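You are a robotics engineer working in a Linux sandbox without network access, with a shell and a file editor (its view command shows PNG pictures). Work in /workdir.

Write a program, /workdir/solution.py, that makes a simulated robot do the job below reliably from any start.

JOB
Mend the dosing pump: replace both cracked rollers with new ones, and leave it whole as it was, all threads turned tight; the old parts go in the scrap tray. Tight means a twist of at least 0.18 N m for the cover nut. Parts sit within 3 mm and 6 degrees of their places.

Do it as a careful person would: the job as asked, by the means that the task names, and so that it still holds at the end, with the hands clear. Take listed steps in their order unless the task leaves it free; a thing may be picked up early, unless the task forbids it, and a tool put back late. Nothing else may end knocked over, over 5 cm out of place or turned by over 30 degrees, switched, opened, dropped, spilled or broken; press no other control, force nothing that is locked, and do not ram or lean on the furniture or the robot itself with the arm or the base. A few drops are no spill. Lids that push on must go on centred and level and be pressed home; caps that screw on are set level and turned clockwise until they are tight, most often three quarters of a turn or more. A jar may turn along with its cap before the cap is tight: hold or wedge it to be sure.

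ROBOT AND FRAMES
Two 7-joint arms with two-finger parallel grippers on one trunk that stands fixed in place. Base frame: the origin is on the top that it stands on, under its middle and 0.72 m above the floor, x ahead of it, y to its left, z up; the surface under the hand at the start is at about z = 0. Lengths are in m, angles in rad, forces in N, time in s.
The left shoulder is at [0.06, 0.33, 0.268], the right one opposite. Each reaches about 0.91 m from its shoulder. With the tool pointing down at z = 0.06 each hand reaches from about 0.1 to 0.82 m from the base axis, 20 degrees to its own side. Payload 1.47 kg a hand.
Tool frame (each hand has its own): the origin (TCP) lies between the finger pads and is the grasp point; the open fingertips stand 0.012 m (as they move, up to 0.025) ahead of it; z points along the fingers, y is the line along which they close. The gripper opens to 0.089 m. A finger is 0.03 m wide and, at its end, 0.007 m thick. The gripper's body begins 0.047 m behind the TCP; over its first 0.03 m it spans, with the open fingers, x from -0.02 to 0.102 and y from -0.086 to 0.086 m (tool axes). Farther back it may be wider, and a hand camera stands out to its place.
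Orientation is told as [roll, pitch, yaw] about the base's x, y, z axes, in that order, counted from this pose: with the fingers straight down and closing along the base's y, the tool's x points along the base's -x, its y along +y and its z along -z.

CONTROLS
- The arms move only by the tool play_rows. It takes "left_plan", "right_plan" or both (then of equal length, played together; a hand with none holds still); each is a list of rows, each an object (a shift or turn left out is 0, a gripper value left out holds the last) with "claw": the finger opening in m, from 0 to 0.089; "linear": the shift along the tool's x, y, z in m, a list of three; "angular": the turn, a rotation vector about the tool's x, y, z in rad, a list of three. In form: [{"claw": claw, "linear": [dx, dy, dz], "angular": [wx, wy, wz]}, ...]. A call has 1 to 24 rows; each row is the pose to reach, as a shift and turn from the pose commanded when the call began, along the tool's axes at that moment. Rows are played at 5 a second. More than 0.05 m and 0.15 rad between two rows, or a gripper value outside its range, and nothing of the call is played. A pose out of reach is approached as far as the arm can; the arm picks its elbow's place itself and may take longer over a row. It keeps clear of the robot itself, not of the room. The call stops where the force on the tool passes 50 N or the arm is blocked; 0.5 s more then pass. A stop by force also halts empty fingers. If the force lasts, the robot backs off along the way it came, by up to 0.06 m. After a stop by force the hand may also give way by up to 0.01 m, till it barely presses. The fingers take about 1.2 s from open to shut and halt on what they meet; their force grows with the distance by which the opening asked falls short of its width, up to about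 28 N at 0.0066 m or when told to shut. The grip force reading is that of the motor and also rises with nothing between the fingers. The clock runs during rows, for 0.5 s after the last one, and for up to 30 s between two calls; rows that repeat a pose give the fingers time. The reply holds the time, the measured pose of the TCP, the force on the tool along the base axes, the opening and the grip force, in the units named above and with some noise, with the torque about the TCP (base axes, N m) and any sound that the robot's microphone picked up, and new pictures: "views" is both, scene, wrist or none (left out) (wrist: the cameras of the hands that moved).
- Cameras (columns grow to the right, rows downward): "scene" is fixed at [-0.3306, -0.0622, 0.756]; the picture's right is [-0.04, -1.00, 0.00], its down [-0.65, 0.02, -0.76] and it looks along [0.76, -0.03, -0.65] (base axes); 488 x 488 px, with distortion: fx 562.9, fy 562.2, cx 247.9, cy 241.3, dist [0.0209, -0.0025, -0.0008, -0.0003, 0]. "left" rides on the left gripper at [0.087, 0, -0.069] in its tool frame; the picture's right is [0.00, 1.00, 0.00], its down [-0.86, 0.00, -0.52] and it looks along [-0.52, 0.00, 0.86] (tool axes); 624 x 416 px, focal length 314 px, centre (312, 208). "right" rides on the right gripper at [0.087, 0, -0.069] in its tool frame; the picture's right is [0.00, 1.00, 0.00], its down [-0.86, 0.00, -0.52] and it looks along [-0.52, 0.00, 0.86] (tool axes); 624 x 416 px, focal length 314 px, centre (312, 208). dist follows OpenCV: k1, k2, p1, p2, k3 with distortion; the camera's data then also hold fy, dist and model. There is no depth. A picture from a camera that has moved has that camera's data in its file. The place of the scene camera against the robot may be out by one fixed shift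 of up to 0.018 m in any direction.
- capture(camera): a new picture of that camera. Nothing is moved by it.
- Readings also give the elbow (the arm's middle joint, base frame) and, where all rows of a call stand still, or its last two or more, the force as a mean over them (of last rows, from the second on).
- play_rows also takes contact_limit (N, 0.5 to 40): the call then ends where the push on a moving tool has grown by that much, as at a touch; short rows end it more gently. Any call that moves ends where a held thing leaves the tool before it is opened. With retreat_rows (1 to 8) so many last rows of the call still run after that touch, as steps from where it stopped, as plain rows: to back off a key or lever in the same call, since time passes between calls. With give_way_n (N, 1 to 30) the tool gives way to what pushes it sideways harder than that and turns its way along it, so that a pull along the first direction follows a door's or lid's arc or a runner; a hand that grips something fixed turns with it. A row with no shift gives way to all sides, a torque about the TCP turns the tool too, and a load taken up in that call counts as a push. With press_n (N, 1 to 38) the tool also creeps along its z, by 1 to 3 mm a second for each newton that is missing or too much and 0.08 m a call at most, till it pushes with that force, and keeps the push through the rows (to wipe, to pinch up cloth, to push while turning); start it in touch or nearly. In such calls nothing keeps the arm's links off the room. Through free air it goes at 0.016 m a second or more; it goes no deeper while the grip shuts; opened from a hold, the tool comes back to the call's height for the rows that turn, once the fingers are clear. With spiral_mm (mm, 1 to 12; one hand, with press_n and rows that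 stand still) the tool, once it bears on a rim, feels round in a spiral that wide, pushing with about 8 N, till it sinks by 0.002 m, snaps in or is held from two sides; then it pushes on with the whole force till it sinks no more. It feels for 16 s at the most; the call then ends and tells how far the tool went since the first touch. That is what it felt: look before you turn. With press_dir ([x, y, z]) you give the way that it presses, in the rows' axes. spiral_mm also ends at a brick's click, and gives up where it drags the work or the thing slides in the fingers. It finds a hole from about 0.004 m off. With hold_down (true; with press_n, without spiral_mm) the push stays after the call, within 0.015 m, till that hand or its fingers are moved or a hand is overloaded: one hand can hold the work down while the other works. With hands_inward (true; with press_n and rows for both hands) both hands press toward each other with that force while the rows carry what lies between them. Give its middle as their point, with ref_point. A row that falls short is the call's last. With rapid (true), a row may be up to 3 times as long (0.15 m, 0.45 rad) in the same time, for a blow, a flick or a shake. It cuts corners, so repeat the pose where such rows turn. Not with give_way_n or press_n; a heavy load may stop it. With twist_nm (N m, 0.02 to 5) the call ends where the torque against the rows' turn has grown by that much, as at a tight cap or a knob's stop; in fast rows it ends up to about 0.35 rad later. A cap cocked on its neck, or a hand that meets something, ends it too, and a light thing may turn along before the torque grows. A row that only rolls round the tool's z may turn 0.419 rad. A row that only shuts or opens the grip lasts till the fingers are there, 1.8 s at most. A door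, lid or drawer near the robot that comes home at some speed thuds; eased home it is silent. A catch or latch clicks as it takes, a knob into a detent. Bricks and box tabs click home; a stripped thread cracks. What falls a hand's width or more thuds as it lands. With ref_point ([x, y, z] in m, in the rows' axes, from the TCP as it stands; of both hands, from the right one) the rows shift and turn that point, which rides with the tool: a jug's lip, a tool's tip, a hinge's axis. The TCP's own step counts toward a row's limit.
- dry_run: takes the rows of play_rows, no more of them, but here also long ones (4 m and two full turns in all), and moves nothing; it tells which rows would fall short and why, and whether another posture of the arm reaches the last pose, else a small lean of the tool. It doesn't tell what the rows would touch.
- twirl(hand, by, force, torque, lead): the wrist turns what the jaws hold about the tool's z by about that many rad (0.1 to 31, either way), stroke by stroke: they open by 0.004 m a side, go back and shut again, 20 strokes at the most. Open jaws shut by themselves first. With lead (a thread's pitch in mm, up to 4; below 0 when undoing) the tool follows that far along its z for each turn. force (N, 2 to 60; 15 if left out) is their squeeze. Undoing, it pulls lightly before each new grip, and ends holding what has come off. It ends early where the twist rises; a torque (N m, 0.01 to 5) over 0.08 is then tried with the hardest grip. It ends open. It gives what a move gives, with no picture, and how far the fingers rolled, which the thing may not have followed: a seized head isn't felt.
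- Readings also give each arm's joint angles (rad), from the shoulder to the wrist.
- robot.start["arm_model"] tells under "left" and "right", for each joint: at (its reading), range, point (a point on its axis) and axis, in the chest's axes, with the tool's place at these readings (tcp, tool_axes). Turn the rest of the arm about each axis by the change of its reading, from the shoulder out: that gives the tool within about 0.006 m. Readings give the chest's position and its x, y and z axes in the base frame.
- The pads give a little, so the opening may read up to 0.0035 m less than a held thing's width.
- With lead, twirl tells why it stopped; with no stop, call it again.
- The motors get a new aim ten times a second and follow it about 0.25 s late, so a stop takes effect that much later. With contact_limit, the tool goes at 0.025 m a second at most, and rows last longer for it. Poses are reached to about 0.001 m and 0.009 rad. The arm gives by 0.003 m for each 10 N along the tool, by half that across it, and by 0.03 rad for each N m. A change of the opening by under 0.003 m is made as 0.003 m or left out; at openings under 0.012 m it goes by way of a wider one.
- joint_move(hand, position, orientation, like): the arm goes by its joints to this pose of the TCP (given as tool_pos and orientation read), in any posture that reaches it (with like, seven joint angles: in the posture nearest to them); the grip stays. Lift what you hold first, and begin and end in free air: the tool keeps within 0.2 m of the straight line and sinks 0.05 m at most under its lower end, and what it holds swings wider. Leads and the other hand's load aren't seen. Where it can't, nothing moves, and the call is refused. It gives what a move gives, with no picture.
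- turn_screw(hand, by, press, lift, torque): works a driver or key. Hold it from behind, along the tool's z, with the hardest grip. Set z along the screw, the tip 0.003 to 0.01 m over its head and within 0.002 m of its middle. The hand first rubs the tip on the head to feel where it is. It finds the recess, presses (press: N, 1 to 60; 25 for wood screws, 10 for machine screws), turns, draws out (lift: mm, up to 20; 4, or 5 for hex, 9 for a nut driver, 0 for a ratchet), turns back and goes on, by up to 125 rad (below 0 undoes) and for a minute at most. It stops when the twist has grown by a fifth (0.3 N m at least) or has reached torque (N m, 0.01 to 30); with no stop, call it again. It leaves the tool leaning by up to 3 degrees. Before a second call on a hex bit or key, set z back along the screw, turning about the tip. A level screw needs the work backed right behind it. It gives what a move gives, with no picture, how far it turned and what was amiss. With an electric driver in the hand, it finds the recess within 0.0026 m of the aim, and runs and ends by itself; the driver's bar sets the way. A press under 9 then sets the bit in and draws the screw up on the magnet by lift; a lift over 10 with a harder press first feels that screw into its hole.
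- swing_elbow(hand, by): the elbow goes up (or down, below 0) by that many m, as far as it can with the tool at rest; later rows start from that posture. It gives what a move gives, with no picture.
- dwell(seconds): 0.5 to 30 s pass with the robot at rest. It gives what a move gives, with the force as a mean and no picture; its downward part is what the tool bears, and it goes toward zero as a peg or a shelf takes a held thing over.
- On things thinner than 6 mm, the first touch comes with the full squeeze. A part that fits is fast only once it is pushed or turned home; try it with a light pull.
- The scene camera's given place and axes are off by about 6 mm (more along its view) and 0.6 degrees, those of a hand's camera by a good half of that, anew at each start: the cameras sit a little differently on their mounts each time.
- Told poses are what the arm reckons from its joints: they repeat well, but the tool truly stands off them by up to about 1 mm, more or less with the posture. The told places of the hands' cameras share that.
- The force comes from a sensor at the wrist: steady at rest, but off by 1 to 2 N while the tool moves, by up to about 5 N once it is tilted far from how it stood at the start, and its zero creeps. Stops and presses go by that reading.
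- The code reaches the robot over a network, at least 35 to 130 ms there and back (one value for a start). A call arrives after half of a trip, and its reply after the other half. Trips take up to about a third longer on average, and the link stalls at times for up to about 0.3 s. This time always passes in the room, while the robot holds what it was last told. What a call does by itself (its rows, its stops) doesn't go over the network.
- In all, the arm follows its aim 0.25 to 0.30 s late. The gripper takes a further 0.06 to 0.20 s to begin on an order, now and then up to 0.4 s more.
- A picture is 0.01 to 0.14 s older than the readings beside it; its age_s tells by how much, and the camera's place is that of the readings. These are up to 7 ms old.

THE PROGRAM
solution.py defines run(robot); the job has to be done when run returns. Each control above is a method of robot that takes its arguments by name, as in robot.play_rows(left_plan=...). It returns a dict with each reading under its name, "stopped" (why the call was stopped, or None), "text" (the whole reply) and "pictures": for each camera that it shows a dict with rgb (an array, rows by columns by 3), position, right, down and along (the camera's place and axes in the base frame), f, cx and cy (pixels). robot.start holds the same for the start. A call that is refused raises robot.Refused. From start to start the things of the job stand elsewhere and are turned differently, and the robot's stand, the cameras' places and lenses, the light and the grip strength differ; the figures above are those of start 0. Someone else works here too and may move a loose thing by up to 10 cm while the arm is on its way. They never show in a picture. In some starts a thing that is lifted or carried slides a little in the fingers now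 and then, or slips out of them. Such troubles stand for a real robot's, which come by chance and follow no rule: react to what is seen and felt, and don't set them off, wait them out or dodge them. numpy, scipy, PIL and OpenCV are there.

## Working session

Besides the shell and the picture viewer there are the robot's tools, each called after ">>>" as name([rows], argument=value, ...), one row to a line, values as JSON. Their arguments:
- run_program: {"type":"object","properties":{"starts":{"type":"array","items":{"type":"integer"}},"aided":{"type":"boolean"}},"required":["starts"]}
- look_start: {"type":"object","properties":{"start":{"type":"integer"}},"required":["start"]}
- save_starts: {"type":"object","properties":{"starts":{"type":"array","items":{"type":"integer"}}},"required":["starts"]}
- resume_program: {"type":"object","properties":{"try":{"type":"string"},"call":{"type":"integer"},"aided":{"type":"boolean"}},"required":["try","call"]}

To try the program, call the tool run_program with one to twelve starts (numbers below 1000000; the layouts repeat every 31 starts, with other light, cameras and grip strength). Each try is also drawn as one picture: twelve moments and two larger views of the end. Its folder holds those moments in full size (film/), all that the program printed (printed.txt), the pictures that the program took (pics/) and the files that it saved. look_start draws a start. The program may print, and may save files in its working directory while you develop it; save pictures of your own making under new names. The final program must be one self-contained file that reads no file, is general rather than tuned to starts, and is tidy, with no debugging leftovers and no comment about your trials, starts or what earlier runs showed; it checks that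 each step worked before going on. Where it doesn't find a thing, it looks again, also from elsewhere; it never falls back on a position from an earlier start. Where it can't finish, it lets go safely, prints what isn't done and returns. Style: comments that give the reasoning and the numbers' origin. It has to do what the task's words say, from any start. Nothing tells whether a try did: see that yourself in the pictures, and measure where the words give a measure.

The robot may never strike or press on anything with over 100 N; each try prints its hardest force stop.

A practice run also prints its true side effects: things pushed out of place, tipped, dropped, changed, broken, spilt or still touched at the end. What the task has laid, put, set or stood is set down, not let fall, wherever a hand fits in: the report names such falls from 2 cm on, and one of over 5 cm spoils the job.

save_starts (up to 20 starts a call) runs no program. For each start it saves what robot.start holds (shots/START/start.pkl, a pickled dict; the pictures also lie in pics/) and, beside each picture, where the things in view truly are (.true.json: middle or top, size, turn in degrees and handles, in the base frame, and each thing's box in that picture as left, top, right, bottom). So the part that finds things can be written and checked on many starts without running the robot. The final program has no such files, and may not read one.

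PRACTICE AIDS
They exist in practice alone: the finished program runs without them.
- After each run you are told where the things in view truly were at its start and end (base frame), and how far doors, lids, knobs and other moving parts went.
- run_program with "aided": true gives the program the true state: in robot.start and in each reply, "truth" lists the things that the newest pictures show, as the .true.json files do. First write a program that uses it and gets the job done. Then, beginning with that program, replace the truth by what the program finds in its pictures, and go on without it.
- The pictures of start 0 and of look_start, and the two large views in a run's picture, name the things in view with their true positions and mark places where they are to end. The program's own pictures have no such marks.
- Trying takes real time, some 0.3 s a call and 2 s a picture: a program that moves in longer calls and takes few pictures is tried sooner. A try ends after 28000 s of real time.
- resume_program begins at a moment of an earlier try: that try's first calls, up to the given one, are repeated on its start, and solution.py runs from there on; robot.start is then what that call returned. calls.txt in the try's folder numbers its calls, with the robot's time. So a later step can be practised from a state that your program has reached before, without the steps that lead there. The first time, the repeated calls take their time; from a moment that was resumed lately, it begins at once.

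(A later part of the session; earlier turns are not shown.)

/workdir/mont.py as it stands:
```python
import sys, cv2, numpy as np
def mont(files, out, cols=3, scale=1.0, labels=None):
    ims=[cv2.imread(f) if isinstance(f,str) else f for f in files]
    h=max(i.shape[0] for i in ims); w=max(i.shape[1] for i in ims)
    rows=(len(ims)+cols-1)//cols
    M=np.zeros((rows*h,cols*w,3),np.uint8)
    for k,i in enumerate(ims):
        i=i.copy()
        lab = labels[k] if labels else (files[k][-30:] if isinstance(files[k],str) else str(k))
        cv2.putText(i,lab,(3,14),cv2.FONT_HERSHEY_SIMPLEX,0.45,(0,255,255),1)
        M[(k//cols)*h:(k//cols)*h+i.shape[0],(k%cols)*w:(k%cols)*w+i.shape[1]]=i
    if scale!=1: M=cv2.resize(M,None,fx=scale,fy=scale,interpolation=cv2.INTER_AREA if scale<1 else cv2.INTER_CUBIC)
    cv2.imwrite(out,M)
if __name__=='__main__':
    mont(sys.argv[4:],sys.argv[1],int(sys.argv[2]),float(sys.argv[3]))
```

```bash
                raise Failure("the %s cannot be gripped from above" % part.name)
        self.put_in(part)
        if part is self.cap:
            self.snap_cap()
        if part.kind is NUT:
            self.tighten(part)
        self.let_go("pump", part.seat)
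        self.look()

    def mend(self):
        self.find_pump()
        self.park_other_arm()
        self.measure_pump()
        self.list_parts()
        self.survey()
        spots = self.free_spots(self.cover)  # the largest part has the first choice
        self.cover.spot = spots[0] if spots else None
        for part in self.nuts + [self.cover, self.cap, self.bar] + self.old_rollers:
            self.attempt(self.remove, part)
        for part in self.new_rollers + [self.bar, self.cap, self.cover] + self.nuts:
            self.attempt(self.fit, part)

    def leave(self):
        self.go([(at(self.arm.pos, max(self.arm.pos[2], 0.3)), None, 0.0)])


def run(robot):
    mechanic = Mechanic(robot)
    try:
        mechanic.mend()
        print("The pump is mended.")
    except (Failure, robot.Refused) as why:
        print("Not finished:", why)
    mechanic.leave()
E
python3 - <<'E'
s=open('/workdir/dev/flow.py').read()
s=s.replace('''        return self.go([backed((self.arm.aim, None, self.arm.pitch), 0)[:1] + (None, self.arm.pitch)] * 0
                       + [(self.arm.aim - distance * self.arm.aim_axes[:, 2], None, self.arm.pitch)], **options)''','''        return self.go([(self.arm.aim - distance * self.arm.aim_axes[:, 2], None, self.arm.pitch)], **options)''')
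open('/workdir/dev/flow.py','w').write(s)
E
cat > dev/debug.py <<'E'

# ---- practice only: logging and hard limits on a try ----
import time as _time, traceback as _tb, json as _json
GUARD_N,GUARD_S=globals().get('GUARD_N',900),globals().get('GUARD_S',1800)
class _Abort(BaseException): pass
_S={'t':0,'n':0,'truth':{},'dry':0,'pic':0,'m':None}
def _log(*a): print('[%d %.0fs]'%(_S['n'],_S['t']),*a)
def _r(x,k=1000,d=1): return np.round(np.asarray(x,float)*k,d).tolist()
class _Guard:
    def __init__(s,robot,calls,secs):
        s._r=robot; s._calls=calls; s._end=_time.time()+secs; s.start=robot.start; s.Refused=robot.Refused
    def __getattr__(s,k):
        f=getattr(s._r,k)
        def g(*a,**kw):
            _S['n']+=1
            if _S['n']>s._calls or _time.time()>s._end: raise _Abort()
            try: r=f(*a,**kw)
            except s.Refused as e: _log('REFUSED',k,e); raise
            _S['t']=r.get('t',_S['t'])
            if 'truth' in r and k=='capture': _S['truth']=r['truth']
            if k=='dry_run':
                _S['dry']+=1
                if 'short' in r['text']: _log('  dry',len(list(kw.values())[0]),r['text'][26:190])
            elif k=='capture':
                m=_S['m']; _log('  pic',_json.dumps({'p':_r(m.arm.pos,1,4),'o':_r(m.arm.read('orientation'),1,3),'w':m.arm.width}))
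            else:
                t=r['text']; heard=[l for l in t.split('\n') if 'heard' in l or 'reach' in l]
                if r['stopped'] or heard: _log('  ',k,{a:b for a,b in kw.items() if 'plan' not in a},str(r['stopped'])[:150],heard,'p',_r(r['left_tool_pos']),'F',r['left_contact_force'],'w',r['left_grip_width'])
            return r
        return g
_NAME={'nut':'cover nut','cover':'pump cover','rotor cap':'rotor cap','rotor bar':'rotor bar','cracked roller':'cracked roller','new roller':'roller','scrap tray':'scrap tray'}
def _true(part,top=None):
    top=part.top if top is None else top
    T=[t for t in _S['truth'] if t['name']==_NAME[part.name]]
    if not T: return 'no truth'
    t=min(T,key=lambda t:np.linalg.norm(np.array(t['centre'][:2])-top[:2]))
    return 'err %s tilt %s dyaw %.0f'%(_r(top-at(t['centre'],t['foot_top_z'][1])),t['tilt'],np.degrees(wrap(2*(part.yaw-np.radians(t['yaw'])+(np.pi/2 if part.kind in(COVER,TRAY) else 0)))/2))
def _wrap(cls,name,post=None,pre=True):
    f=getattr(cls,name,None)
    if f is None: return
    def g(self,*a,**kw):
        if pre: _log(name,*[x.name for x in a if isinstance(x,Part)])
        try: r=f(self,*a,**kw)
        except Failure as e:
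            if pre: _log(' FAIL',name,e)
            raise
        if post: _log(' ',name,'->',post(self,r,*a))
        return r
    setattr(cls,name,g)
def _pumperr(m,r):
    T=[t for t in _S['truth'] if t['name']=='pump cover']
    return _r(m.pump.place),round(m.pump.yaw,3),'err',[(_r(m.pump.place-t['centre'][:2]),round(wrap(m.pump.yaw-np.radians(t['yaw'])),3)) for t in T],'mount',_r(m.mount,1,4),'gains',_r(m.gains,1,3)
_wrap(Mechanic,'find_pump',_pumperr); _wrap(Mechanic,'measure_pump',_pumperr)
_wrap(Mechanic,'park_other_arm',lambda m,r:(_r(m.other.pos),m.other.read('joint angles').tolist()))
_wrap(Mechanic,'survey',lambda m,r:[(_r(p.top,1000,0),_true(p)) for p in [m.tray]+m.new_rollers])
_wrap(Mechanic,'recognise',lambda m,r,p,v:(r,_r(p.top),_true(p)),False)
_wrap(Mechanic,'approach',lambda m,r,*a:(_r(r[0],1000,0),round(np.degrees(wrap(r[1]))),round(r[2],2),'q',m.arm.read('joint angles').round(1).tolist()),False)
_wrap(Mechanic,'slid',lambda m,r,p:(_r(r[0]),round(r[1],2),_true(p,m.arm.pos+m.arm.axes@[0,0,p.kind.hold])),False)
_wrap(Mechanic,'lower',lambda m,r,*a:(_r(r),'F',m.arm.read('contact_force').tolist()),False)
_wrap(Mechanic,'stroke_ends',lambda m,r:_r(r,1,2),False)
_wrap(Mechanic,'wind_up',lambda m,r,*a:(r,a,_r(m.arm.pos)),False)
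_wrap(Arm,'roll',lambda m,r,*a:(round(r,2),'z',_r(m.pos[2]),'F',m.read('contact_force').tolist(),'T',m.read('ft_torque')[2],'w',m.width) if m.width<0.03 else '',False)
for _n in ('search','take_out','pick_up','lay_aside','scrap','put_in','snap_cap','unscrew','tighten','leave','right_up','inspect'): _wrap(Mechanic,_n)
_init=Mechanic.__init__
def _i(self,robot): _init(self,robot); _S['m']=self
Mechanic.__init__=_i
_run=run
def run(robot):
    import signal,sys,io
    def _al(*a): raise _Abort()
    try:
        signal.signal(signal.SIGALRM,_al); signal.alarm(GUARD_S+120)
    except Exception as e: print('no alarm',e)
    t=_time.time(); out=sys.stdout; buf=open('log.txt','w',buffering=1); sys.stdout=buf
    try: _run(_Guard(robot,GUARD_N,GUARD_S))
    except _Abort: print('GUARD ABORT')
    except Exception: print('CRASH',_tb.format_exc())
    sys.stdout=out; buf.close()
    L=open('log.txt').read().split('\n')
    key=[l[:170] for l in L if not l.startswith('[') and l]
    print('\n'.join(key[-10:])); print('calls %d dry %d robot %.0f s wall %.0f s'%(_S['n'],_S['dry'],_S['t'],_time.time()-t))
E
cat > build.sh <<'E'
#!/bin/bash
# build.sh [clean] [extra.py]
cd /workdir
if [ "$1" = clean ]; then cat dev/{head,motion,vision,parts,bench,flow}.py > solution.py
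else cat dev/{head,motion,vision,parts,bench,flow}.py $1 dev/debug.py > solution.py; fi
python3 -c "exec(open('solution.py').read())" && wc -l solution.py
E
chmod +x build.sh; echo "GUARD_N,GUARD_S=700,1200" > dev/lim.py; ./build.sh dev/lim.py; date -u
```

```text
1345 solution.py
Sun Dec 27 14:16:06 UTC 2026
```

>>> run_program(starts=[0,2], aided=true)

```text
start 0: the program ran to its end; ended at 236 s after 152 calls; force stops 0; side effects: dp cover is still touched; picture: runs/016_start0/film.png
truly, at the start (base frame, m): pump tube middle [0.361, -0.205, 0.063], turned -45.0 degrees; roller middle [0.182, -0.208, 0.012], turned -163.0 degrees; roller middle [0.219, -0.136, 0.015], turned -68.0 degrees; rotor bar middle [0.369, -0.197, 0.082], turned -45.0 degrees; pump cover middle [0.362, -0.204, 0.088], turned -45.0 degrees; rotor cap middle [0.369, -0.197, 0.094], turned -45.0 degrees; cover nut middle [0.318, -0.16, 0.118], turned -45.0 degrees; cover nut middle [0.406, -0.248, 0.118], turned -45.0 degrees; cracked roller middle [0.355, -0.182, 0.065], turned -45.0 degrees; cracked roller middle [0.384, -0.211, 0.065], turned -45.0 degrees; scrap top [0.245, -0.001, 0.007], turned 23.0 degrees; scrap tray middle [0.245, -0.001, 0.018], turned 23.0 degrees; leaflet middle [0.49, 0.145, 0.133], turned -53.0 degrees; wash arm middle [0.603, -0.542, 0.016], turned -45.0 degrees; rinse arm middle [0.652, -0.501, 0.014], turned -45.0 degrees; scrap screen middle [0.629, -0.349, 0.017], turned 46.0 degrees
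truly, at the end (base frame, m): pump tube middle [0.361, -0.205, 0.063], turned -45.0 degrees; roller middle [0.182, -0.208, 0.012], turned -163.0 degrees; roller middle [0.219, -0.136, 0.015], turned -68.0 degrees; rotor bar middle [0.369, -0.197, 0.082], turned -45.0 degrees; pump cover middle [0.363, -0.204, 0.251], turned -45.0 degrees; rotor cap middle [0.369, -0.197, 0.094], turned -45.0 degrees; cover nut middle [0.49, -0.14, 0.012], turned 152.0 degrees; cover nut middle [0.41, -0.059, 0.012], turned -140.0 degrees; cracked roller middle [0.355, -0.182, 0.065], turned -45.0 degrees; cracked roller middle [0.384, -0.211, 0.065], turned -45.0 degrees; scrap top [0.245, -0.001, 0.007], turned 23.0 degrees; scrap tray middle [0.245, -0.001, 0.018], turned 23.0 degrees; scrap screen middle [0.629, -0.349, 0.017], turned 46.0 degrees; leaflet middle [0.49, 0.145, 0.133], turned -53.0 degrees
trying again: the left arm cannot get to [ 0.53  -0.2    0.053]
trying again: there is no room on the bench for the cover
trying again: there is no room on the bench for the cover
trying again: there is no room on the bench for the cover
trying again: there is no room on the bench for the cover
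Not finished: there is no room on the bench for the cover
calls 152 dry 47 robot 236 s wall 164 s

start 2: the program ran to its end; ended at 655 s after 393 calls; force stops 0; side effects: none; picture: runs/016_start2/film.png
truly, at the start (base frame, m): pump tube middle [0.26, -0.15, 0.063], turned -90.0 degrees; roller middle [0.179, -0.009, 0.015], turned 63.0 degrees; roller middle [0.24, 0.106, 0.015], turned -109.0 degrees; rotor bar middle [0.272, -0.15, 0.082], turned -90.0 degrees; pump cover middle [0.262, -0.15, 0.088], turned -90.0 degrees; rotor cap middle [0.272, -0.15, 0.094], turned -90.0 degrees; cover nut middle [0.262, -0.088, 0.118], turned -90.0 degrees; cover nut middle [0.262, -0.212, 0.118], turned -90.0 degrees; cracked roller middle [0.272, -0.171, 0.065], turned -90.0 degrees; scrap top [0.255, 0.24, 0.007], turned -90.0 degrees; leaflet middle [0.553, -0.011, 0.133], turned -87.0 degrees; scrap screen middle [0.348, -0.442, 0.017], turned 1.0 degrees; scrap tray middle [0.255, 0.24, 0.018], turned -90.0 degrees
truly, at the end (base frame, m): pump tube middle [0.26, -0.15, 0.063], turned -90.0 degrees; roller middle [0.272, -0.17, 0.065], turned 47.0 degrees; roller middle [0.272, -0.13, 0.065], turned -162.0 degrees; rotor bar middle [0.272, -0.15, 0.082], turned -90.0 degrees; pump cover middle [0.262, -0.15, 0.088], turned -90.0 degrees; rotor cap middle [0.272, -0.15, 0.094], turned 140.0 degrees; cover nut middle [0.238, 0.095, 0.016], turned -12.0 degrees; cover nut middle [0.32, -0.01, 0.012], turned 165.0 degrees; cracked roller middle [0.276, 0.24, 0.019], turned -29.0 degrees; cracked roller middle [0.276, 0.21, 0.019], turned -90.0 degrees; scrap top [0.255, 0.24, 0.007], turned -90.0 degrees; scrap tray middle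 [0.255, 0.24, 0.018], turned -90.0 degrees; leaflet middle [0.553, -0.011, 0.133], turned -87.0 degrees; scrap screen middle [0.35, -0.603, 0.017], turned -1.0 degrees; leaflet middle [0.559, -0.87, 0.133], turned -90.0 degrees; rinse arm middle [0.257, -0.565, 0.014], turned -90.0 degrees
trying again: the fingers closed to 0.0 mm, which is not the nut
trying again: the nut is never where it was last seen
trying again: the nut is never where it was last seen
trying again: the nut is never where it was last seen
Not finished: the nut is never where it was last seen
calls 393 dry 72 robot 654 s wall 387 s
```

```bash
cd /workdir; ls runs/016_start2 runs/016_start0; grep -v "roll -> $" runs/016_start2/log.txt | cut -c1-250 | grep -v "  pic" | head -150
```

```text
runs/016_start0:
calls.txt
film
film.png
log.txt
pics
printed.txt
solution.py

runs/016_start2:
calls.txt
film
film.png
log.txt
pics
printed.txt
solution.py
[0 0s] find_pump
[3 4s]   approach -> ([250.0, 76.0, 380.0], 0, 0.45, 'q', [0.8, -0.3, -0.1, 1.9, 0.3, 1.9, -2.4])
[4 4s]   find_pump -> ([261.0, -151.4], -1.574, 'err', [([-1.0, -1.4], np.float64(-0.003))], 'mount', [0.0, 0.0, 0.0, 0.0, 0.0, 0.0], 'gains', [1.02, 0.981, 1.0])
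[4 4s] park_other_arm
[6 10s]   park_other_arm -> ([385.0, -654.9, 430.0], [1.834, 0.003, -2.618, 1.461, -0.002, 1.682, 0.0])
[6 10s] measure_pump
[8 14s]   approach -> ([261.0, -151.0, 190.0], 0, 0.0, 'q', [1.0, 0.2, 0.2, 1.9, -0.0, 1.0, -1.9])
[12 20s]   approach -> ([261.0, -151.0, 190.0], 180, 0.0, 'q', [1.3, 0.2, -0.1, 1.9, 0.0, 1.0, 1.2])
[13 20s]   measure_pump -> ([262.1, -149.7], -1.576, 'err', [([0.1, 0.3], np.float64(-0.005))], 'mount', [0.0001, -0.0007, 0.0005, 0.0004, 0.0017, 0.0007], 'gains', [1.02, 0.981, 1.0])
[13 20s] survey
[16 28s]   approach -> ([242.0, -170.0, 360.0], 0, 0.45, 'q', [1.0, 0.4, 0.1, 1.2, 0.4, 1.8, -2.0])
[19 31s]   approach -> ([260.0, 134.0, 360.0], 0, 0.45, 'q', [0.8, -0.4, -0.2, 2.0, 0.2, 1.9, -2.5])
[20 31s]   survey -> [([252.0, 240.0, 33.0], 'err [-2.5, 0.3, 0.0] tilt 0 dyaw -0'), ([238.0, 106.0, 27.0], 'err [-2.4, 0.2, 0.0] tilt 0 dyaw 19'), ([177.0, -9.0, 27.0], 'err [-2.2, 0.2, 0.0] tilt 0 dyaw 27')]
[20 31s] unscrew nut
[22 38s]   approach -> ([262.0, -88.0, 137.0], 116, 0.0, 'q', [0.5, 0.0, 0.6, 2.1, -0.0, 1.0, 0.0])
[23 40s]   lower -> (0.0, 'F', [0.4, 0.2, 0.3])
[25 40s]   stroke_ends -> [-2.8, 2.8]
[28 47s]   roll -> (-5.56, 'z', 138.2, 'F', [-0.9, -0.6, 0.2], 'T', np.float64(0.01), 'w', 0.0256)
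[32 57s]   roll -> (-5.55, 'z', 139.0, 'F', [-1.5, -2.5, 0.3], 'T', np.float64(-0.04), 'w', 0.0256)
[36 66s]   roll -> (-5.54, 'z', 140.0, 'F', [-1.5, -1.8, 0.2], 'T', np.float64(0.0), 'w', 0.0259)
[40 75s]   roll -> (-5.55, 'z', 140.9, 'F', [-1.7, -2.2, 0.1], 'T', np.float64(-0.03), 'w', 0.0259)
[44 84s]   roll -> (-5.54, 'z', 141.4, 'F', [-0.6, -3.1, 0.0], 'T', np.float64(-0.03), 'w', 0.0256)
[48 92s]   roll -> (-5.55, 'z', 142.8, 'F', [-1.7, -2.2, 0.0], 'T', np.float64(-0.03), 'w', 0.0256)
[52 101s]   roll -> (-5.55, 'z', 142.8, 'F', [-0.6, -0.3, 0.0], 'T', np.float64(0.0), 'w', 0.0256)
[56 110s]   roll -> (-5.56, 'z', 144.1, 'F', [0.1, 0.2, -0.1], 'T', np.float64(0.0), 'w', 0.0256)
[58 113s] lay_aside nut
[60 117s]   approach -> ([400.0, -150.0, 28.0], -160, -0.0, 'q', [0.6, 0.6, 0.4, 1.7, -0.3, 0.8, 1.5])
[61 119s]    play_rows {'contact_limit': 3} stopped in row 7 (left hand): the force on the tool changed by as much as was asked; the commanded pose now lies on the row's line, as far along as th [] p [399.7, -150.0, 31.3] F [-0.3, 1.0, 0.9] w 0.0256
[62 120s]    play_rows {'contact_limit': 5} stopped in row 2 (left hand): the force on the tool changed by as much as was asked; the commanded pose now lies on the row's line, as far along as th [] p [399.8, -150.0, 31.3] F [-0.2, 0.6, 0.6] w 0.0256
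[62 120s]   lower -> (8.3, 'F', [-0.2, 0.6, 0.6])
[64 123s] unscrew nut
[66 127s]   approach -> ([262.0, -212.0, 137.0], 110, 0.0, 'q', [0.6, 0.5, 0.8, 1.6, -0.4, 1.1, 0.2])
[67 129s]   lower -> (-0.4, 'F', [0.2, 0.3, -0.1])
[69 129s]   stroke_ends -> [-2.8, 2.8]
[72 136s]   roll -> (-5.36, 'z', 138.0, 'F', [-0.9, 0.4, 0.4], 'T', np.float64(0.01), 'w', 0.0256)
[76 145s]   roll -> (-5.21, 'z', 138.7, 'F', [-0.9, -0.3, 0.1], 'T', np.float64(0.02), 'w', 0.0259)
[80 154s]   roll -> (-5.22, 'z', 140.5, 'F', [-1.6, -2.6, 1.8], 'T', np.float64(-0.03), 'w', 0.0253)
[84 163s]   roll -> (-5.2, 'z', 141.0, 'F', [-1.5, -0.2, -0.1], 'T', np.float64(0.02), 'w', 0.0256)
[88 172s]   roll -> (-5.22, 'z', 141.9, 'F', [-1.8, -2.4, 1.8], 'T', np.float64(-0.04), 'w', 0.0259)
[92 180s]   roll -> (-5.21, 'z', 142.0, 'F', [-1.0, -3.0, -0.2], 'T', np.float64(-0.04), 'w', 0.0256)
[96 189s]   roll -> (-5.21, 'z', 143.6, 'F', [-2.2, -1.8, 1.7], 'T', np.float64(-0.02), 'w', 0.0253)
[100 198s]   roll -> (-5.22, 'z', 143.9, 'F', [-0.4, -0.1, -0.3], 'T', np.float64(-0.01), 'w', 0.0259)
[102 201s] lay_aside nut
[104 204s]   approach -> ([320.0, -10.0, 28.0], -100, -0.0, 'q', [0.7, 0.2, 0.2, 2.4, -0.1, 0.6, 2.4])
[105 206s]    play_rows {'contact_limit': 3} stopped in row 6 (left hand): the force on the tool changed by as much as was asked; the commanded pose now lies on the row's line, as far along as th [] p [320.3, -10.0, 31.5] F [-0.1, 0.8, 0.7] w 0.0259
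[106 207s]    play_rows {'contact_limit': 5} stopped in row 2 (left hand): the force on the tool changed by as much as was asked; the commanded pose now lies on the row's line, as far along as th [] p [320.3, -9.9, 31.5] F [0.1, 0.5, 0.4] w 0.0259
[106 207s]   lower -> (8.5, 'F', [0.1, 0.5, 0.4])
[108 209s] take_out cover
[110 213s]   approach -> ([262.0, -150.0, 137.0], 180, 0.0, 'q', [0.8, 0.2, 0.4, 1.9, -0.1, 1.0, 1.2])
[111 216s]   lower -> (-0.2, 'F', [0.1, 0.6, -0.3])
[113 221s] lay_aside cover
[116 227s]   approach -> ([320.0, 450.0, 86.0], -80, 0.0, 'q', [-0.0, -0.5, -0.4, 2.8, -0.3, 0.8, 1.5])
[117 229s]    play_rows {'contact_limit': 3} stopped in row 6 (left hand): the force on the tool changed by as much as was asked; the commanded pose now lies on the row's line, as far along as th [] p [320.8, 449.8, 85.7] F [0.3, 0.5, -2.1] w 0.012
[118 230s]    play_rows {'contact_limit': 5} stopped in row 1 (left hand): the force on the tool changed by as much as was asked; the commanded pose now lies on the row's line, as far along as th [] p [321.0, 450.0, 85.7] F [0.3, 0.6, -1.8] w 0.012
[118 230s]   lower -> (4.7, 'F', [0.3, 0.6, -1.8])
[120 233s] take_out rotor cap
[123 240s]   approach -> ([272.0, -150.0, 115.0], 90, 0.0, 'q', [1.1, 0.3, 0.0, 1.9, -0.0, 1.0, -0.4])
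[124 243s]   lower -> (0.3, 'F', [0.4, 0.3, -0.2])
[126 246s]    play_rows {'contact_limit': 25} None ['heard: pop'] p [271.6, -149.4, 135.6] F [0.2, 0.3, -0.2] w 0.0179
[126 246s] lay_aside rotor cap
[128 250s]   approach -> ([390.0, -220.0, 27.0], 20, 0.0, 'q', [0.9, 0.8, 0.2, 1.4, -0.1, 0.9, -1.7])
[129 251s]    play_rows {'contact_limit': 3} stopped in row 6 (left hand): the force on the tool changed by as much as was asked; the commanded pose now lies on the row's line, as far along as th [] p [389.9, -220.2, 30.1] F [0.2, 0.9, 0.8] w 0.0179
[130 252s]    play_rows {'contact_limit': 5} stopped in row 2 (left hand): the force on the tool changed by as much as was asked; the commanded pose now lies on the row's line, as far along as th [] p [389.9, -220.2, 30.1] F [0.2, 0.5, 0.4] w 0.0179
[130 252s]   lower -> (8.1, 'F', [0.2, 0.5, 0.4])
[132 255s] take_out rotor bar
[134 258s]   approach -> ([272.0, -150.0, 103.0], 90, 0.0, 'q', [1.1, 0.3, 0.1, 1.9, -0.0, 0.9, -0.4])
[135 260s]   lower -> (0.2, 'F', [0.4, 0.4, 0.0])
[137 264s] lay_aside rotor bar
[139 267s]   approach -> ([90.0, -150.0, 27.0], 40, 0.0, 'q', [1.3, 0.3, 0.2, 2.2, -0.1, 0.6, -0.9])
[140 269s]    play_rows {'contact_limit': 3} stopped in row 6 (left hand): the force on the tool changed by as much as was asked; the commanded pose now lies on the row's line, as far along as th [] p [89.8, -149.8, 26.5] F [0.6, 0.3, 0.3] w 0.02
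[141 270s]    play_rows {'contact_limit': 5} stopped in row 2 (left hand): the force on the tool changed by as much as was asked; the commanded pose now lies on the row's line, as far along as th [] p [89.7, -150.0, 26.5] F [0.5, 0.6, 0.4] w 0.02
[141 270s]   lower -> (5.0, 'F', [0.5, 0.6, 0.4])
[143 272s] take_out cracked roller
[145 276s]   approach -> ([272.0, -129.0, 90.0], 90, 0.0, 'q', [1.1, 0.2, 0.1, 2.0, -0.0, 0.9, -0.4])
[146 278s]   lower -> (0.3, 'F', [0.6, 0.3, -0.2])
[148 282s] scrap cracked roller
[150 286s]   approach -> ([275.0, 240.0, 44.0], 150, 0.0, 'q', [0.6, -0.8, -0.2, 2.9, -0.2, 1.1, 0.0])
[153 290s]    play_rows {'contact_limit': 3} stopped in row 8 (left hand): the force on the tool changed by as much as was asked; the commanded pose now lies on the row's line, as far along as th [] p [274.8, 239.9, 43.4] F [0.3, 0.4, 0.6] w 0.0179
[154 291s]    play_rows {'contact_limit': 5} stopped in row 1 (left hand): the force on the tool changed by as much as was asked; the commanded pose now lies on the row's line, as far along as th [] p [275.0, 239.7, 43.4] F [0.6, 0.2, 0.1] w 0.0179
[154 291s]   lower -> (4.9, 'F', [0.6, 0.2, 0.1])
[156 294s] take_out cracked roller
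[158 298s]   approach -> ([272.0, -170.0, 90.0], 90, 0.0, 'q', [1.1, 0.3, 0.1, 1.9, -0.0, 0.9, -0.4])
[159 300s]   lower -> (-0.4, 'F', [0.6, 0.4, -0.2])
[161 304s] scrap cracked roller
[163 308s]   approach -> ([275.0, 210.0, 44.0], 90, 0.0, 'q', [0.8, -0.8, -0.3, 2.9, -0.2, 1.0, -0.9])
[166 312s]    play_rows {'contact_limit': 3} stopped in row 8 (left hand): the force on the tool changed by as much as was asked; the commanded pose now lies on the row's line, as far along as th [] p [275.8, 210.2, 42.4] F [0.3, 0.4, 0.5] w 0.0179
[166 312s]   lower -> (3.9, 'F', [0.3, 0.4, 0.5])
[168 315s] pick_up new roller
[170 317s]   approach -> ([238.0, 106.0, 40.0], 135, 0.0, 'q', [0.8, -0.4, 0.1, 2.9, 0.0, 0.6, 0.1])
[171 317s]   recognise -> (True, [240.0, 106.9, 27.0], 'err [-0.0, 0.9, -0.0] tilt 0 dyaw 19')
[173 321s]   lower -> (-0.1, 'F', [0.4, 0.3, 0.0])
[175 323s] put_in new roller
[177 327s]   approach -> ([272.0, -129.0, 90.0], 90, 0.0, 'q', [1.0, 0.2, 0.2, 2.0, -0.1, 0.9, -0.4])
[178 327s]   slid -> ([-1.2, 0.4, 0.0], np.float64(0.99), 'err [0.1, -0.5, -0.7] tilt 2 dyaw 65')
[179 329s]    play_rows {'contact_limit': 4} stopped in row 8 (left hand): the force on the tool changed by as much as was asked; the commanded pose now lies on the row's line, as far along as th [] p [271.7, -129.7, 100.9] F [0.3, -1.0, -0.8] w 0.01
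[180 330s]   lower -> (1.2, 'F', [-1.2, -1.5, 0.0])
[183 333s] pick_up new roller
[185 336s]   approach -> ([177.0, -9.0, 40.0], 105, 0.0, 'q', [1.0, -0.1, 0.3, 2.6, 0.0, 0.6, -0.1])
[186 336s]   recognise -> (True, [178.9, -8.6, 27.0], 'err [-0.1, 0.4, -0.0] tilt 0 dyaw 27')
[188 339s]   lower -> (-0.3, 'F', [0.5, 0.3, -0.3])
[190 342s] put_in new roller
[192 345s]   approach -> ([272.0, -170.0, 90.0], 90, 0.0, 'q', [1.0, 0.4, 0.2, 1.9, -0.1, 0.9, -0.3])
[193 345s]   slid -> ([-1.2, -0.1, 0.0], np.float64(0.87), 'err [-0.6, -0.2, -0.6] tilt 1 dyaw 42')
[194 347s]    play_rows {'contact_limit': 4} stopped in row 4 (left hand): the force on the tool changed by as much as was asked; the commanded pose now lies on the row's line, as far along as th [] p [272.0, -170.5, 119.9] F [0.4, 0.3, -0.2] w 0.017
[195 349s]   lower -> (0.7, 'F', [-0.2, 0.0, 0.9])
[198 351s] pick_up rotor bar
[200 354s]   approach -> ([90.0, -150.0, 27.0], 40, 0.0, 'q', [1.1, 0.3, 0.4, 2.2, -0.2, 0.7, -0.8])
[201 354s]   recognise -> (True, [89.7, -149.1, 10.0], 'err [0.7, 0.9, 0.0] tilt 0 dyaw 0')
[203 357s]   lower -> (-0.1, 'F', [0.6, 0.0, 0.0])
[205 360s] put_in rotor bar
[207 363s]   approach -> ([272.0, -150.0, 103.0], 90, 0.0, 'q', [0.9, 0.3, 0.3, 2.0, -0.1, 0.9, -0.4])
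[208 363s]   slid -> ([-0.2, 0.0, -0.0], np.float64(0.55), 'err [-0.4, 0.6, -0.5] tilt 0 dyaw -49')
[209 365s]    play_rows {'contact_limit': 4} stopped in row 6 (left hand): the force on the tool changed by as much as was asked; the commanded pose now lies on the row's line, as far along as th [] p [272.0, -150.1, 113.1] F [0.5, 0.9, 0.3] w 0.02
[210 366s]    play_rows {'contact_limit': 6} stopped in row 3 (left hand): the force on the tool changed by as much as was asked; the commanded pose now lies on the row's line, as far along as th [] p [272.1, -150.0, 113.0] F [0.5, 0.8, 0.4] w 0.02
[210 366s]   lower -> (10.5, 'F', [0.5, 0.8, 0.4])
[211 369s]    play_rows {'press_n': 6, 'spiral_mm': 4} stopped in row 5 (left hand): it sank and bears again, or is held from two sides; the commanded pose is now the measured one [] p [271.8, -148.9, 103.3] F [0.4, 0.3, 0.7] w 0.02
[214 372s] pick_up rotor cap
[216 376s]   approach -> ([390.0, -220.0, 30.0], 150, 0.0, 'q', [1.0, 0.7, 0.1, 1.4, -0.1, 1.0, 0.5])
[217 376s]   recognise -> (True, [390.0, -219.5, 16.0], 'err [0.0, 0.5, 0.0] tilt 0 dyaw -0')
[219 378s]   lower -> (-0.1, 'F', [0.3, 0.4, -0.1])
[221 381s] put_in rotor cap
[223 385s]   approach -> ([272.0, -150.0, 115.0], 90, 0.0, 'q', [0.9, 0.3, 0.3, 2.0, -0.1, 0.9, -0.3])
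[224 385s]   slid -> ([-0.9, 0.0, 0.0], np.float64(0.61), 'err [-0.2, -0.1, -0.6] tilt 1 dyaw 59')
[225 386s]    play_rows {'contact_limit': 4} stopped in row 5 (left hand): the force on the tool changed by as much as was asked; the commanded pose now lies on the row's line, as far along as th [] p [272.0, -149.9, 119.3] F [0.4, 0.6, -0.2] w 0.017
[226 387s]   lower -> (1.6, 'F', [0.1, 1.7, 1.6])
[226 387s] snap_cap
[227 389s]    play_rows {'press_n': 12} None ['heard: snap'] p [271.6, -149.6, 114.3] F [-3.6, 8.6, 12.8] w 0.0179
[230 392s] pick_up cover
[233 400s]   approach -> ([321.0, 450.0, 86.0], -80, 0.0, 'q', [-0.3, -0.5, -0.1, 2.8, -0.1, 0.8, 1.4])
[234 400s]   recognise -> (True, [321.5, 452.4, 77.0], 'err [0.5, 1.4, 3.0] tilt 0 dyaw -0')
[236 402s]   lower -> (-1.7, 'F', [0.8, 0.2, -0.1])
[238 405s] put_in cover
[241 412s]   approach -> ([262.0, -150.0, 137.0], 180, 0.0, 'q', [0.5, 0.2, 0.7, 1.8, -0.2, 1.1, 1.3])
[242 412s]   slid -> ([-0.7, -0.6, 0.0], np.float64(0.68), 'err [1.6, -0.3, 1.3] tilt 0 dyaw -80')
[243 416s]    play_rows {'contact_limit': 4} stopped in row 17 (left hand): the force on the tool changed by as much as was asked; the commanded pose now lies on the row's line, as far along as t [] p [263.1, -150.2, 138.6] F [0.7, 0.5, -1.7] w 0.012
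[243 416s]   lower -> (2.6, 'F', [0.7, 0.5, -1.7])
[246 418s] pick_up nut
[248 421s]   approach -> ([400.0, -150.0, 31.0], -165, 0.0, 'q', [0.5, 0.6, 0.5, 1.7, -0.4, 0.9, 1.5])
[249 421s]   recognise -> (False, [399.8, -150.0, 21.3], 'err [-1.2, -6.0, -0.7] tilt 0 dyaw -69')
[249 421s] search nut
[252 429s]   approach -> ([400.0, -150.0, 260.0], 0, 0.45, 'q', [0.3, 0.9, 1.1, 0.9, -0.4, 1.8, -2.0])
[253 429s]   recognise -> (True, [420.3, -52.7, 21.0], 'err [-1.7, -0.7, -1.0] tilt 0 dyaw -50')
[255 434s]   approach -> ([420.0, -53.0, 31.0], 90, 0.0, 'q', [0.1, 0.5, 0.8, 2.0, -0.5, 0.8, -0.4])
[256 434s]   recognise -> (True, [421.6, -49.8, 18.0], 'err [-0.4, 2.2, -4.0] tilt 0 dyaw -50')
[258 437s]   lower -> (0.4, 'F', [0.7, 0.4, 0.2])
[260 439s] put_in nut
[262 442s]   approach -> ([262.0, -88.0, 143.0], 116, 0.0, 'q', [0.1, 0.1, 1.0, 2.2, -0.1, 0.9, 0.1])
[263 442s]   slid -> ([-0.0, -0.3, 0.0], np.float64(0.81), 'err [-2.2, 2.6, -3.2] tilt 0 dyaw -76')
[264 444s]    play_rows {'contact_limit': 4} stopped in row 5 (left hand): the force on the tool changed by as much as was asked; the commanded pose now lies on the row's line, as far along as th [] p [261.8, -87.3, 146.3] F [0.5, 0.8, 0.6] w 0.0256
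[265 445s]    play_rows {'contact_limit': 6} stopped in row 1 (left hand): the force on the tool changed by as much as was asked; the commanded pose now lies on the row's line, as far along as th [] p [262.0, -87.4, 146.5] F [0.7, 0.7, 1.0] w 0.0256
```

```bash
cd /workdir; grep -v "roll -> $" runs/016_start2/log.txt | sed 's/the force on the tool changed by.*\[\] p/TOUCH p/' | cut -c1-230 | sed -n '/^\[246 /,$p' | head -60; echo; grep -v "roll -> " runs/016_start0/log.txt | sed 's/the force on the tool changed by.*\[\] p/TOUCH p/' | cut -c1-260 | grep -v "  pic" | sed -n '/take_out cover/,$p' | head -30
```

```text
[246 418s]   pic {"p": [0.2624, -0.1491, 0.1836], "o": [0.007, 0.002, 3.138], "w": 0.0243}
[246 418s] pick_up nut
[248 421s]   approach -> ([400.0, -150.0, 31.0], -165, 0.0, 'q', [0.5, 0.6, 0.5, 1.7, -0.4, 0.9, 1.5])
[249 421s]   pic {"p": [0.4002, -0.1498, 0.0766], "o": [0.004, -0.001, -2.873], "w": 0.0416}
[249 421s]   recognise -> (False, [399.8, -150.0, 21.3], 'err [-1.2, -6.0, -0.7] tilt 0 dyaw -69')
[249 421s] search nut
[252 429s]   approach -> ([400.0, -150.0, 260.0], 0, 0.45, 'q', [0.3, 0.9, 1.1, 0.9, -0.4, 1.8, -2.0])
[253 429s]   pic {"p": [0.4004, -0.1502, 0.2599], "o": [-0.007, 0.45, 0.0], "w": 0.0416}
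[253 429s]   recognise -> (True, [420.3, -52.7, 21.0], 'err [-1.7, -0.7, -1.0] tilt 0 dyaw -50')
[255 434s]   approach -> ([420.0, -53.0, 31.0], 90, 0.0, 'q', [0.1, 0.5, 0.8, 2.0, -0.5, 0.8, -0.4])
[256 434s]   pic {"p": [0.4199, -0.0523, 0.0758], "o": [0.003, 0.0, 1.567], "w": 0.0416}
[256 434s]   recognise -> (True, [421.6, -49.8, 18.0], 'err [-0.4, 2.2, -4.0] tilt 0 dyaw -50')
[258 437s]   lower -> (0.4, 'F', [0.7, 0.4, 0.2])
[260 439s] put_in nut
[262 442s]   approach -> ([262.0, -88.0, 143.0], 116, 0.0, 'q', [0.1, 0.1, 1.0, 2.2, -0.1, 0.9, 0.1])
[263 442s]   pic {"p": [0.2618, -0.0874, 0.1628], "o": [0.0, 0.0, 2.021], "w": 0.0256}
[263 442s]   slid -> ([-0.0, -0.3, 0.0], np.float64(0.81), 'err [-2.2, 2.6, -3.2] tilt 0 dyaw -76')
[264 444s]    play_rows {'contact_limit': 4} stopped in row 5 (left hand): TOUCH p [261.8, -87.3, 146.3] F [0.5, 0.8, 0.6] w 0.0256
[265 445s]    play_rows {'contact_limit': 6} stopped in row 1 (left hand): TOUCH p [262.0, -87.4, 146.5] F [0.7, 0.7, 1.0] w 0.0256
[265 445s]   lower -> (4.5, 'F', [0.7, 0.7, 1.0])
[265 445s] tighten nut
[271 449s]   stroke_ends -> [-2.8, 2.8]
[272 452s]   roll -> (2.93, 'z', 146.8, 'F', [0.7, 0.2, 0.4], 'T', np.float64(-0.02), 'w', 0.0256)
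[273 453s]    play_rows {} None ['heard: thud'] p [262.6, -87.6, 145.7] F [0.7, 0.4, 0.2] w 0.0336
[277 460s]  FAIL tighten the fingers closed to 0.0 mm, which is not the nut
trying again: the fingers closed to 0.0 mm, which is not the nut
[277 460s] pick_up nut
[280 467s]   approach -> ([422.0, -50.0, 28.0], 75, 0.0, 'q', [0.1, 0.5, 0.8, 2.0, -0.5, 0.8, -0.7])
[281 467s]   pic {"p": [0.4214, -0.0501, 0.0736], "o": [-0.002, -0.005, 1.309], "w": 0.0429}
[281 467s]   recognise -> (False, [421.6, -49.8, 18.0], 'err [101.6, -39.8, -4.0] tilt 0 dyaw -9')
[281 467s] search nut
[283 471s]   approach -> ([422.0, -50.0, 260.0], 0, 0.45, 'q', [-0.0, 0.7, 1.1, 1.3, -0.2, 1.7, -2.1])
[284 471s]   pic {"p": [0.423, -0.0495, 0.2606], "o": [-0.002, 0.454, 0.005], "w": 0.04}
[284 471s]   recognise -> (False, [421.6, -49.8, 18.0], 'err [101.6, -39.8, -4.0] tilt 0 dyaw -9')
[286 474s]   approach -> ([263.0, 0.0, 360.0], 0, 0.45, 'q', [-0.6, -0.2, 1.2, 1.7, 0.5, 1.9, -2.5])
[287 474s]   pic {"p": [0.2636, 0.0005, 0.3598], "o": [0.002, 0.449, 0.004], "w": 0.04}
[287 474s]   recognise -> (True, [236.6, 95.3, 21.0], 'err [-1.4, 0.3, -12.0] tilt 88 dyaw -12')
[290 481s]   approach -> ([237.0, 95.0, 31.0], 120, 0.0, 'q', [-0.4, -1.5, 1.4, 2.7, 1.4, 1.6, -1.1])
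[291 481s]   pic {"p": [0.2365, 0.0951, 0.0763], "o": [0.003, 0.002, 2.094], "w": 0.0429}
[291 481s]   recognise -> (False, [236.6, 95.3, 21.0], 'err [-1.4, 0.3, -12.0] tilt 88 dyaw -12')
[291 481s] search nut
[293 486s]   approach -> ([237.0, 95.0, 260.0], 0, 0.45, 'q', [-0.3, -0.5, 0.8, 2.3, 0.5, 1.7, -2.8])
[294 486s]   pic {"p": [0.2368, 0.0947, 0.26], "o": [-0.002, 0.45, -0.002], "w": 0.04}
[294 486s]   recognise -> (True, [237.4, 96.7, 21.0], 'err [-0.6, 1.7, -12.0] tilt 88 dyaw -12')
[297 493s]   approach -> ([237.0, 97.0, 31.0], 120, 0.0, 'q', [-0.4, -1.5, 1.4, 2.7, 1.4, 1.6, -1.1])
[298 493s]   pic {"p": [0.238, 0.0969, 0.0761], "o": [0.0, -0.004, 2.093], "w": 0.0429}
[298 493s]   recognise -> (False, [237.4, 96.7, 21.0], 'err [-0.6, 1.7, -12.0] tilt 88 dyaw -12')
[298 493s] search nut
[300 498s]   approach -> ([237.0, 97.0, 260.0], 0, 0.45, 'q', [-0.3, -0.5, 0.8, 2.3, 0.5, 1.7, -2.8])
[301 498s]   pic {"p": [0.2371, 0.0969, 0.2598], "o": [0.001, 0.453, 0.002], "w": 0.04}
[301 498s]   recognise -> (True, [237.4, 96.1, 21.0], 'err [-0.6, 1.1, -12.0] tilt 88 dyaw -12')
[304 505s]   approach -> ([237.0, 96.0, 31.0], 120, 0.0, 'q', [-0.4, -1.5, 1.4, 2.7, 1.4, 1.6, -1.1])
[305 505s]   pic {"p": [0.2378, 0.096, 0.0762], "o": [-0.003, 0.0, 2.095], "w": 0.0429}
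[305 505s]   recognise -> (False, [237.4, 96.1, 21.0], 'err [-0.6, 1.1, -12.0] tilt 88 dyaw -12')
[305 505s] search nut
[307 510s]   approach -> ([237.0, 96.0, 260.0], 0, 0.45, 'q', [-0.3, -0.6, 0.8, 2.3, 0.5, 1.7, -2.8])
[308 510s]   pic {"p": [0.2371, 0.0956, 0.2599], "o": [-0.002, 0.447, -0.003], "w": 0.04}
[308 510s]   recognise -> (True, [237.3, 96.7, 21.0], 'err [-0.7, 1.7, -12.0] tilt 88 dyaw -12')
[308 510s]  FAIL pick_up the nut is never where it was last seen
trying again: the nut is never where it was last seen

[145 219s] take_out cover
[148 226s]   approach -> ([361.0, -205.0, 137.0], 45, 0.0, 'q', [0.7, 0.6, 0.5, 1.4, -0.3, 1.2, -1.1])
[149 229s]   lower -> (0.2, 'F', [-0.2, -0.1, 0.4])
[151 234s] lay_aside cover
[151 234s]  FAIL lay_aside there is no room on the bench for the cover
trying again: there is no room on the bench for the cover
[151 234s] lay_aside cover
[151 234s]  FAIL lay_aside there is no room on the bench for the cover
trying again: there is no room on the bench for the cover
[151 234s] lay_aside cover
[151 234s]  FAIL lay_aside there is no room on the bench for the cover
trying again: there is no room on the bench for the cover
[151 234s] lay_aside cover
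[151 234s]  FAIL lay_aside there is no room on the bench for the cover
trying again: there is no room on the bench for the cover
[151 234s] lay_aside cover
[151 234s]  FAIL lay_aside there is no room on the bench for the cover
Not finished: there is no room on the bench for the cover
[151 234s] leave
```

```bash
cd /workdir; ls runs/016_start2/pics | tr '\n' ' '; cat > pm.py <<'E'
import sys,glob
from mont import mont
run=glob.glob('runs/'+sys.argv[1])[0]
fs=sorted(glob.glob(run+'/pics/*_left.png'))
num=lambda f:int(f.split('/')[-1].split('_')[0])
a=sys.argv[2].split('-')
fs=[f for f in fs if int(a[0])<=num(f)<=int(a[1])] if len(a)==2 else [f for f in fs if str(num(f)) in sys.argv[2].split(',')]
mont(fs,'v/a.png',int(sys.argv[3]) if len(sys.argv)>3 else 4,float(sys.argv[4]) if len(sys.argv)>4 else 0.6,labels=[str(num(f)) for f in fs])
E
python3 pm.py 016_start2 240-400 4 0.6
```

```text
000_left.json 000_left.png 000_right.json 000_right.png 000_scene.json 000_scene.png 004_left.json 004_left.png 011_left.json 011_left.png 016_left.json 016_left.png 021_left.json 021_left.png 024_left.json 024_left.png 184_left.json 184_left.png 198_left.json 198_left.png 206_left.json 206_left.png 213_left.json 213_left.png 219_left.json 219_left.png 222_left.json 222_left.png 229_left.json 229_left.png 235_left.json 235_left.png 238_left.json 238_left.png 245_left.json 245_left.png 252_left.json 252_left.png 255_left.json 255_left.png 262_left.json 262_left.png 269_left.json 269_left.png 273_left.json 273_left.png 282_left.json 282_left.png 286_left.json 286_left.png 289_left.json 289_left.png 293_left.json 293_left.png 297_left.json 297_left.png 304_left.json 304_left.png 323_left.json 323_left.png 326_left.json 326_left.png 329_left.json 329_left.png 333_left.json 333_left.png 337_left.json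 337_left.png 341_left.json 341_left.png 344_left.json 344_left.png 348_left.json 348_left.png 351_left.json 351_left.png 356_left.json 356_left.png 359_left.json 359_left.png 363_left.json 363_left.png 366_left.json 366_left.png 370_left.json 370_left.png 374_left.json 374_left.png 378_left.json 378_left.png 381_left.json 381_left.png 385_left.json 385_left.png 388_left.json 388_left.png 393_left.json 393_left.png 396_left.json 396_left.png 400_left.json 400_left.png 403_left.json 403_left.png 407_left.json 407_left.png 410_left.json 410_left.png 415_left.json 415_left.png 418_left.json 418_left.png 422_left.json 422_left.png 425_left.json 425_left.png 429_left.json 429_left.png 433_left.json 433_left.png 437_left.json 437_left.png 440_left.json 440_left.png 
```

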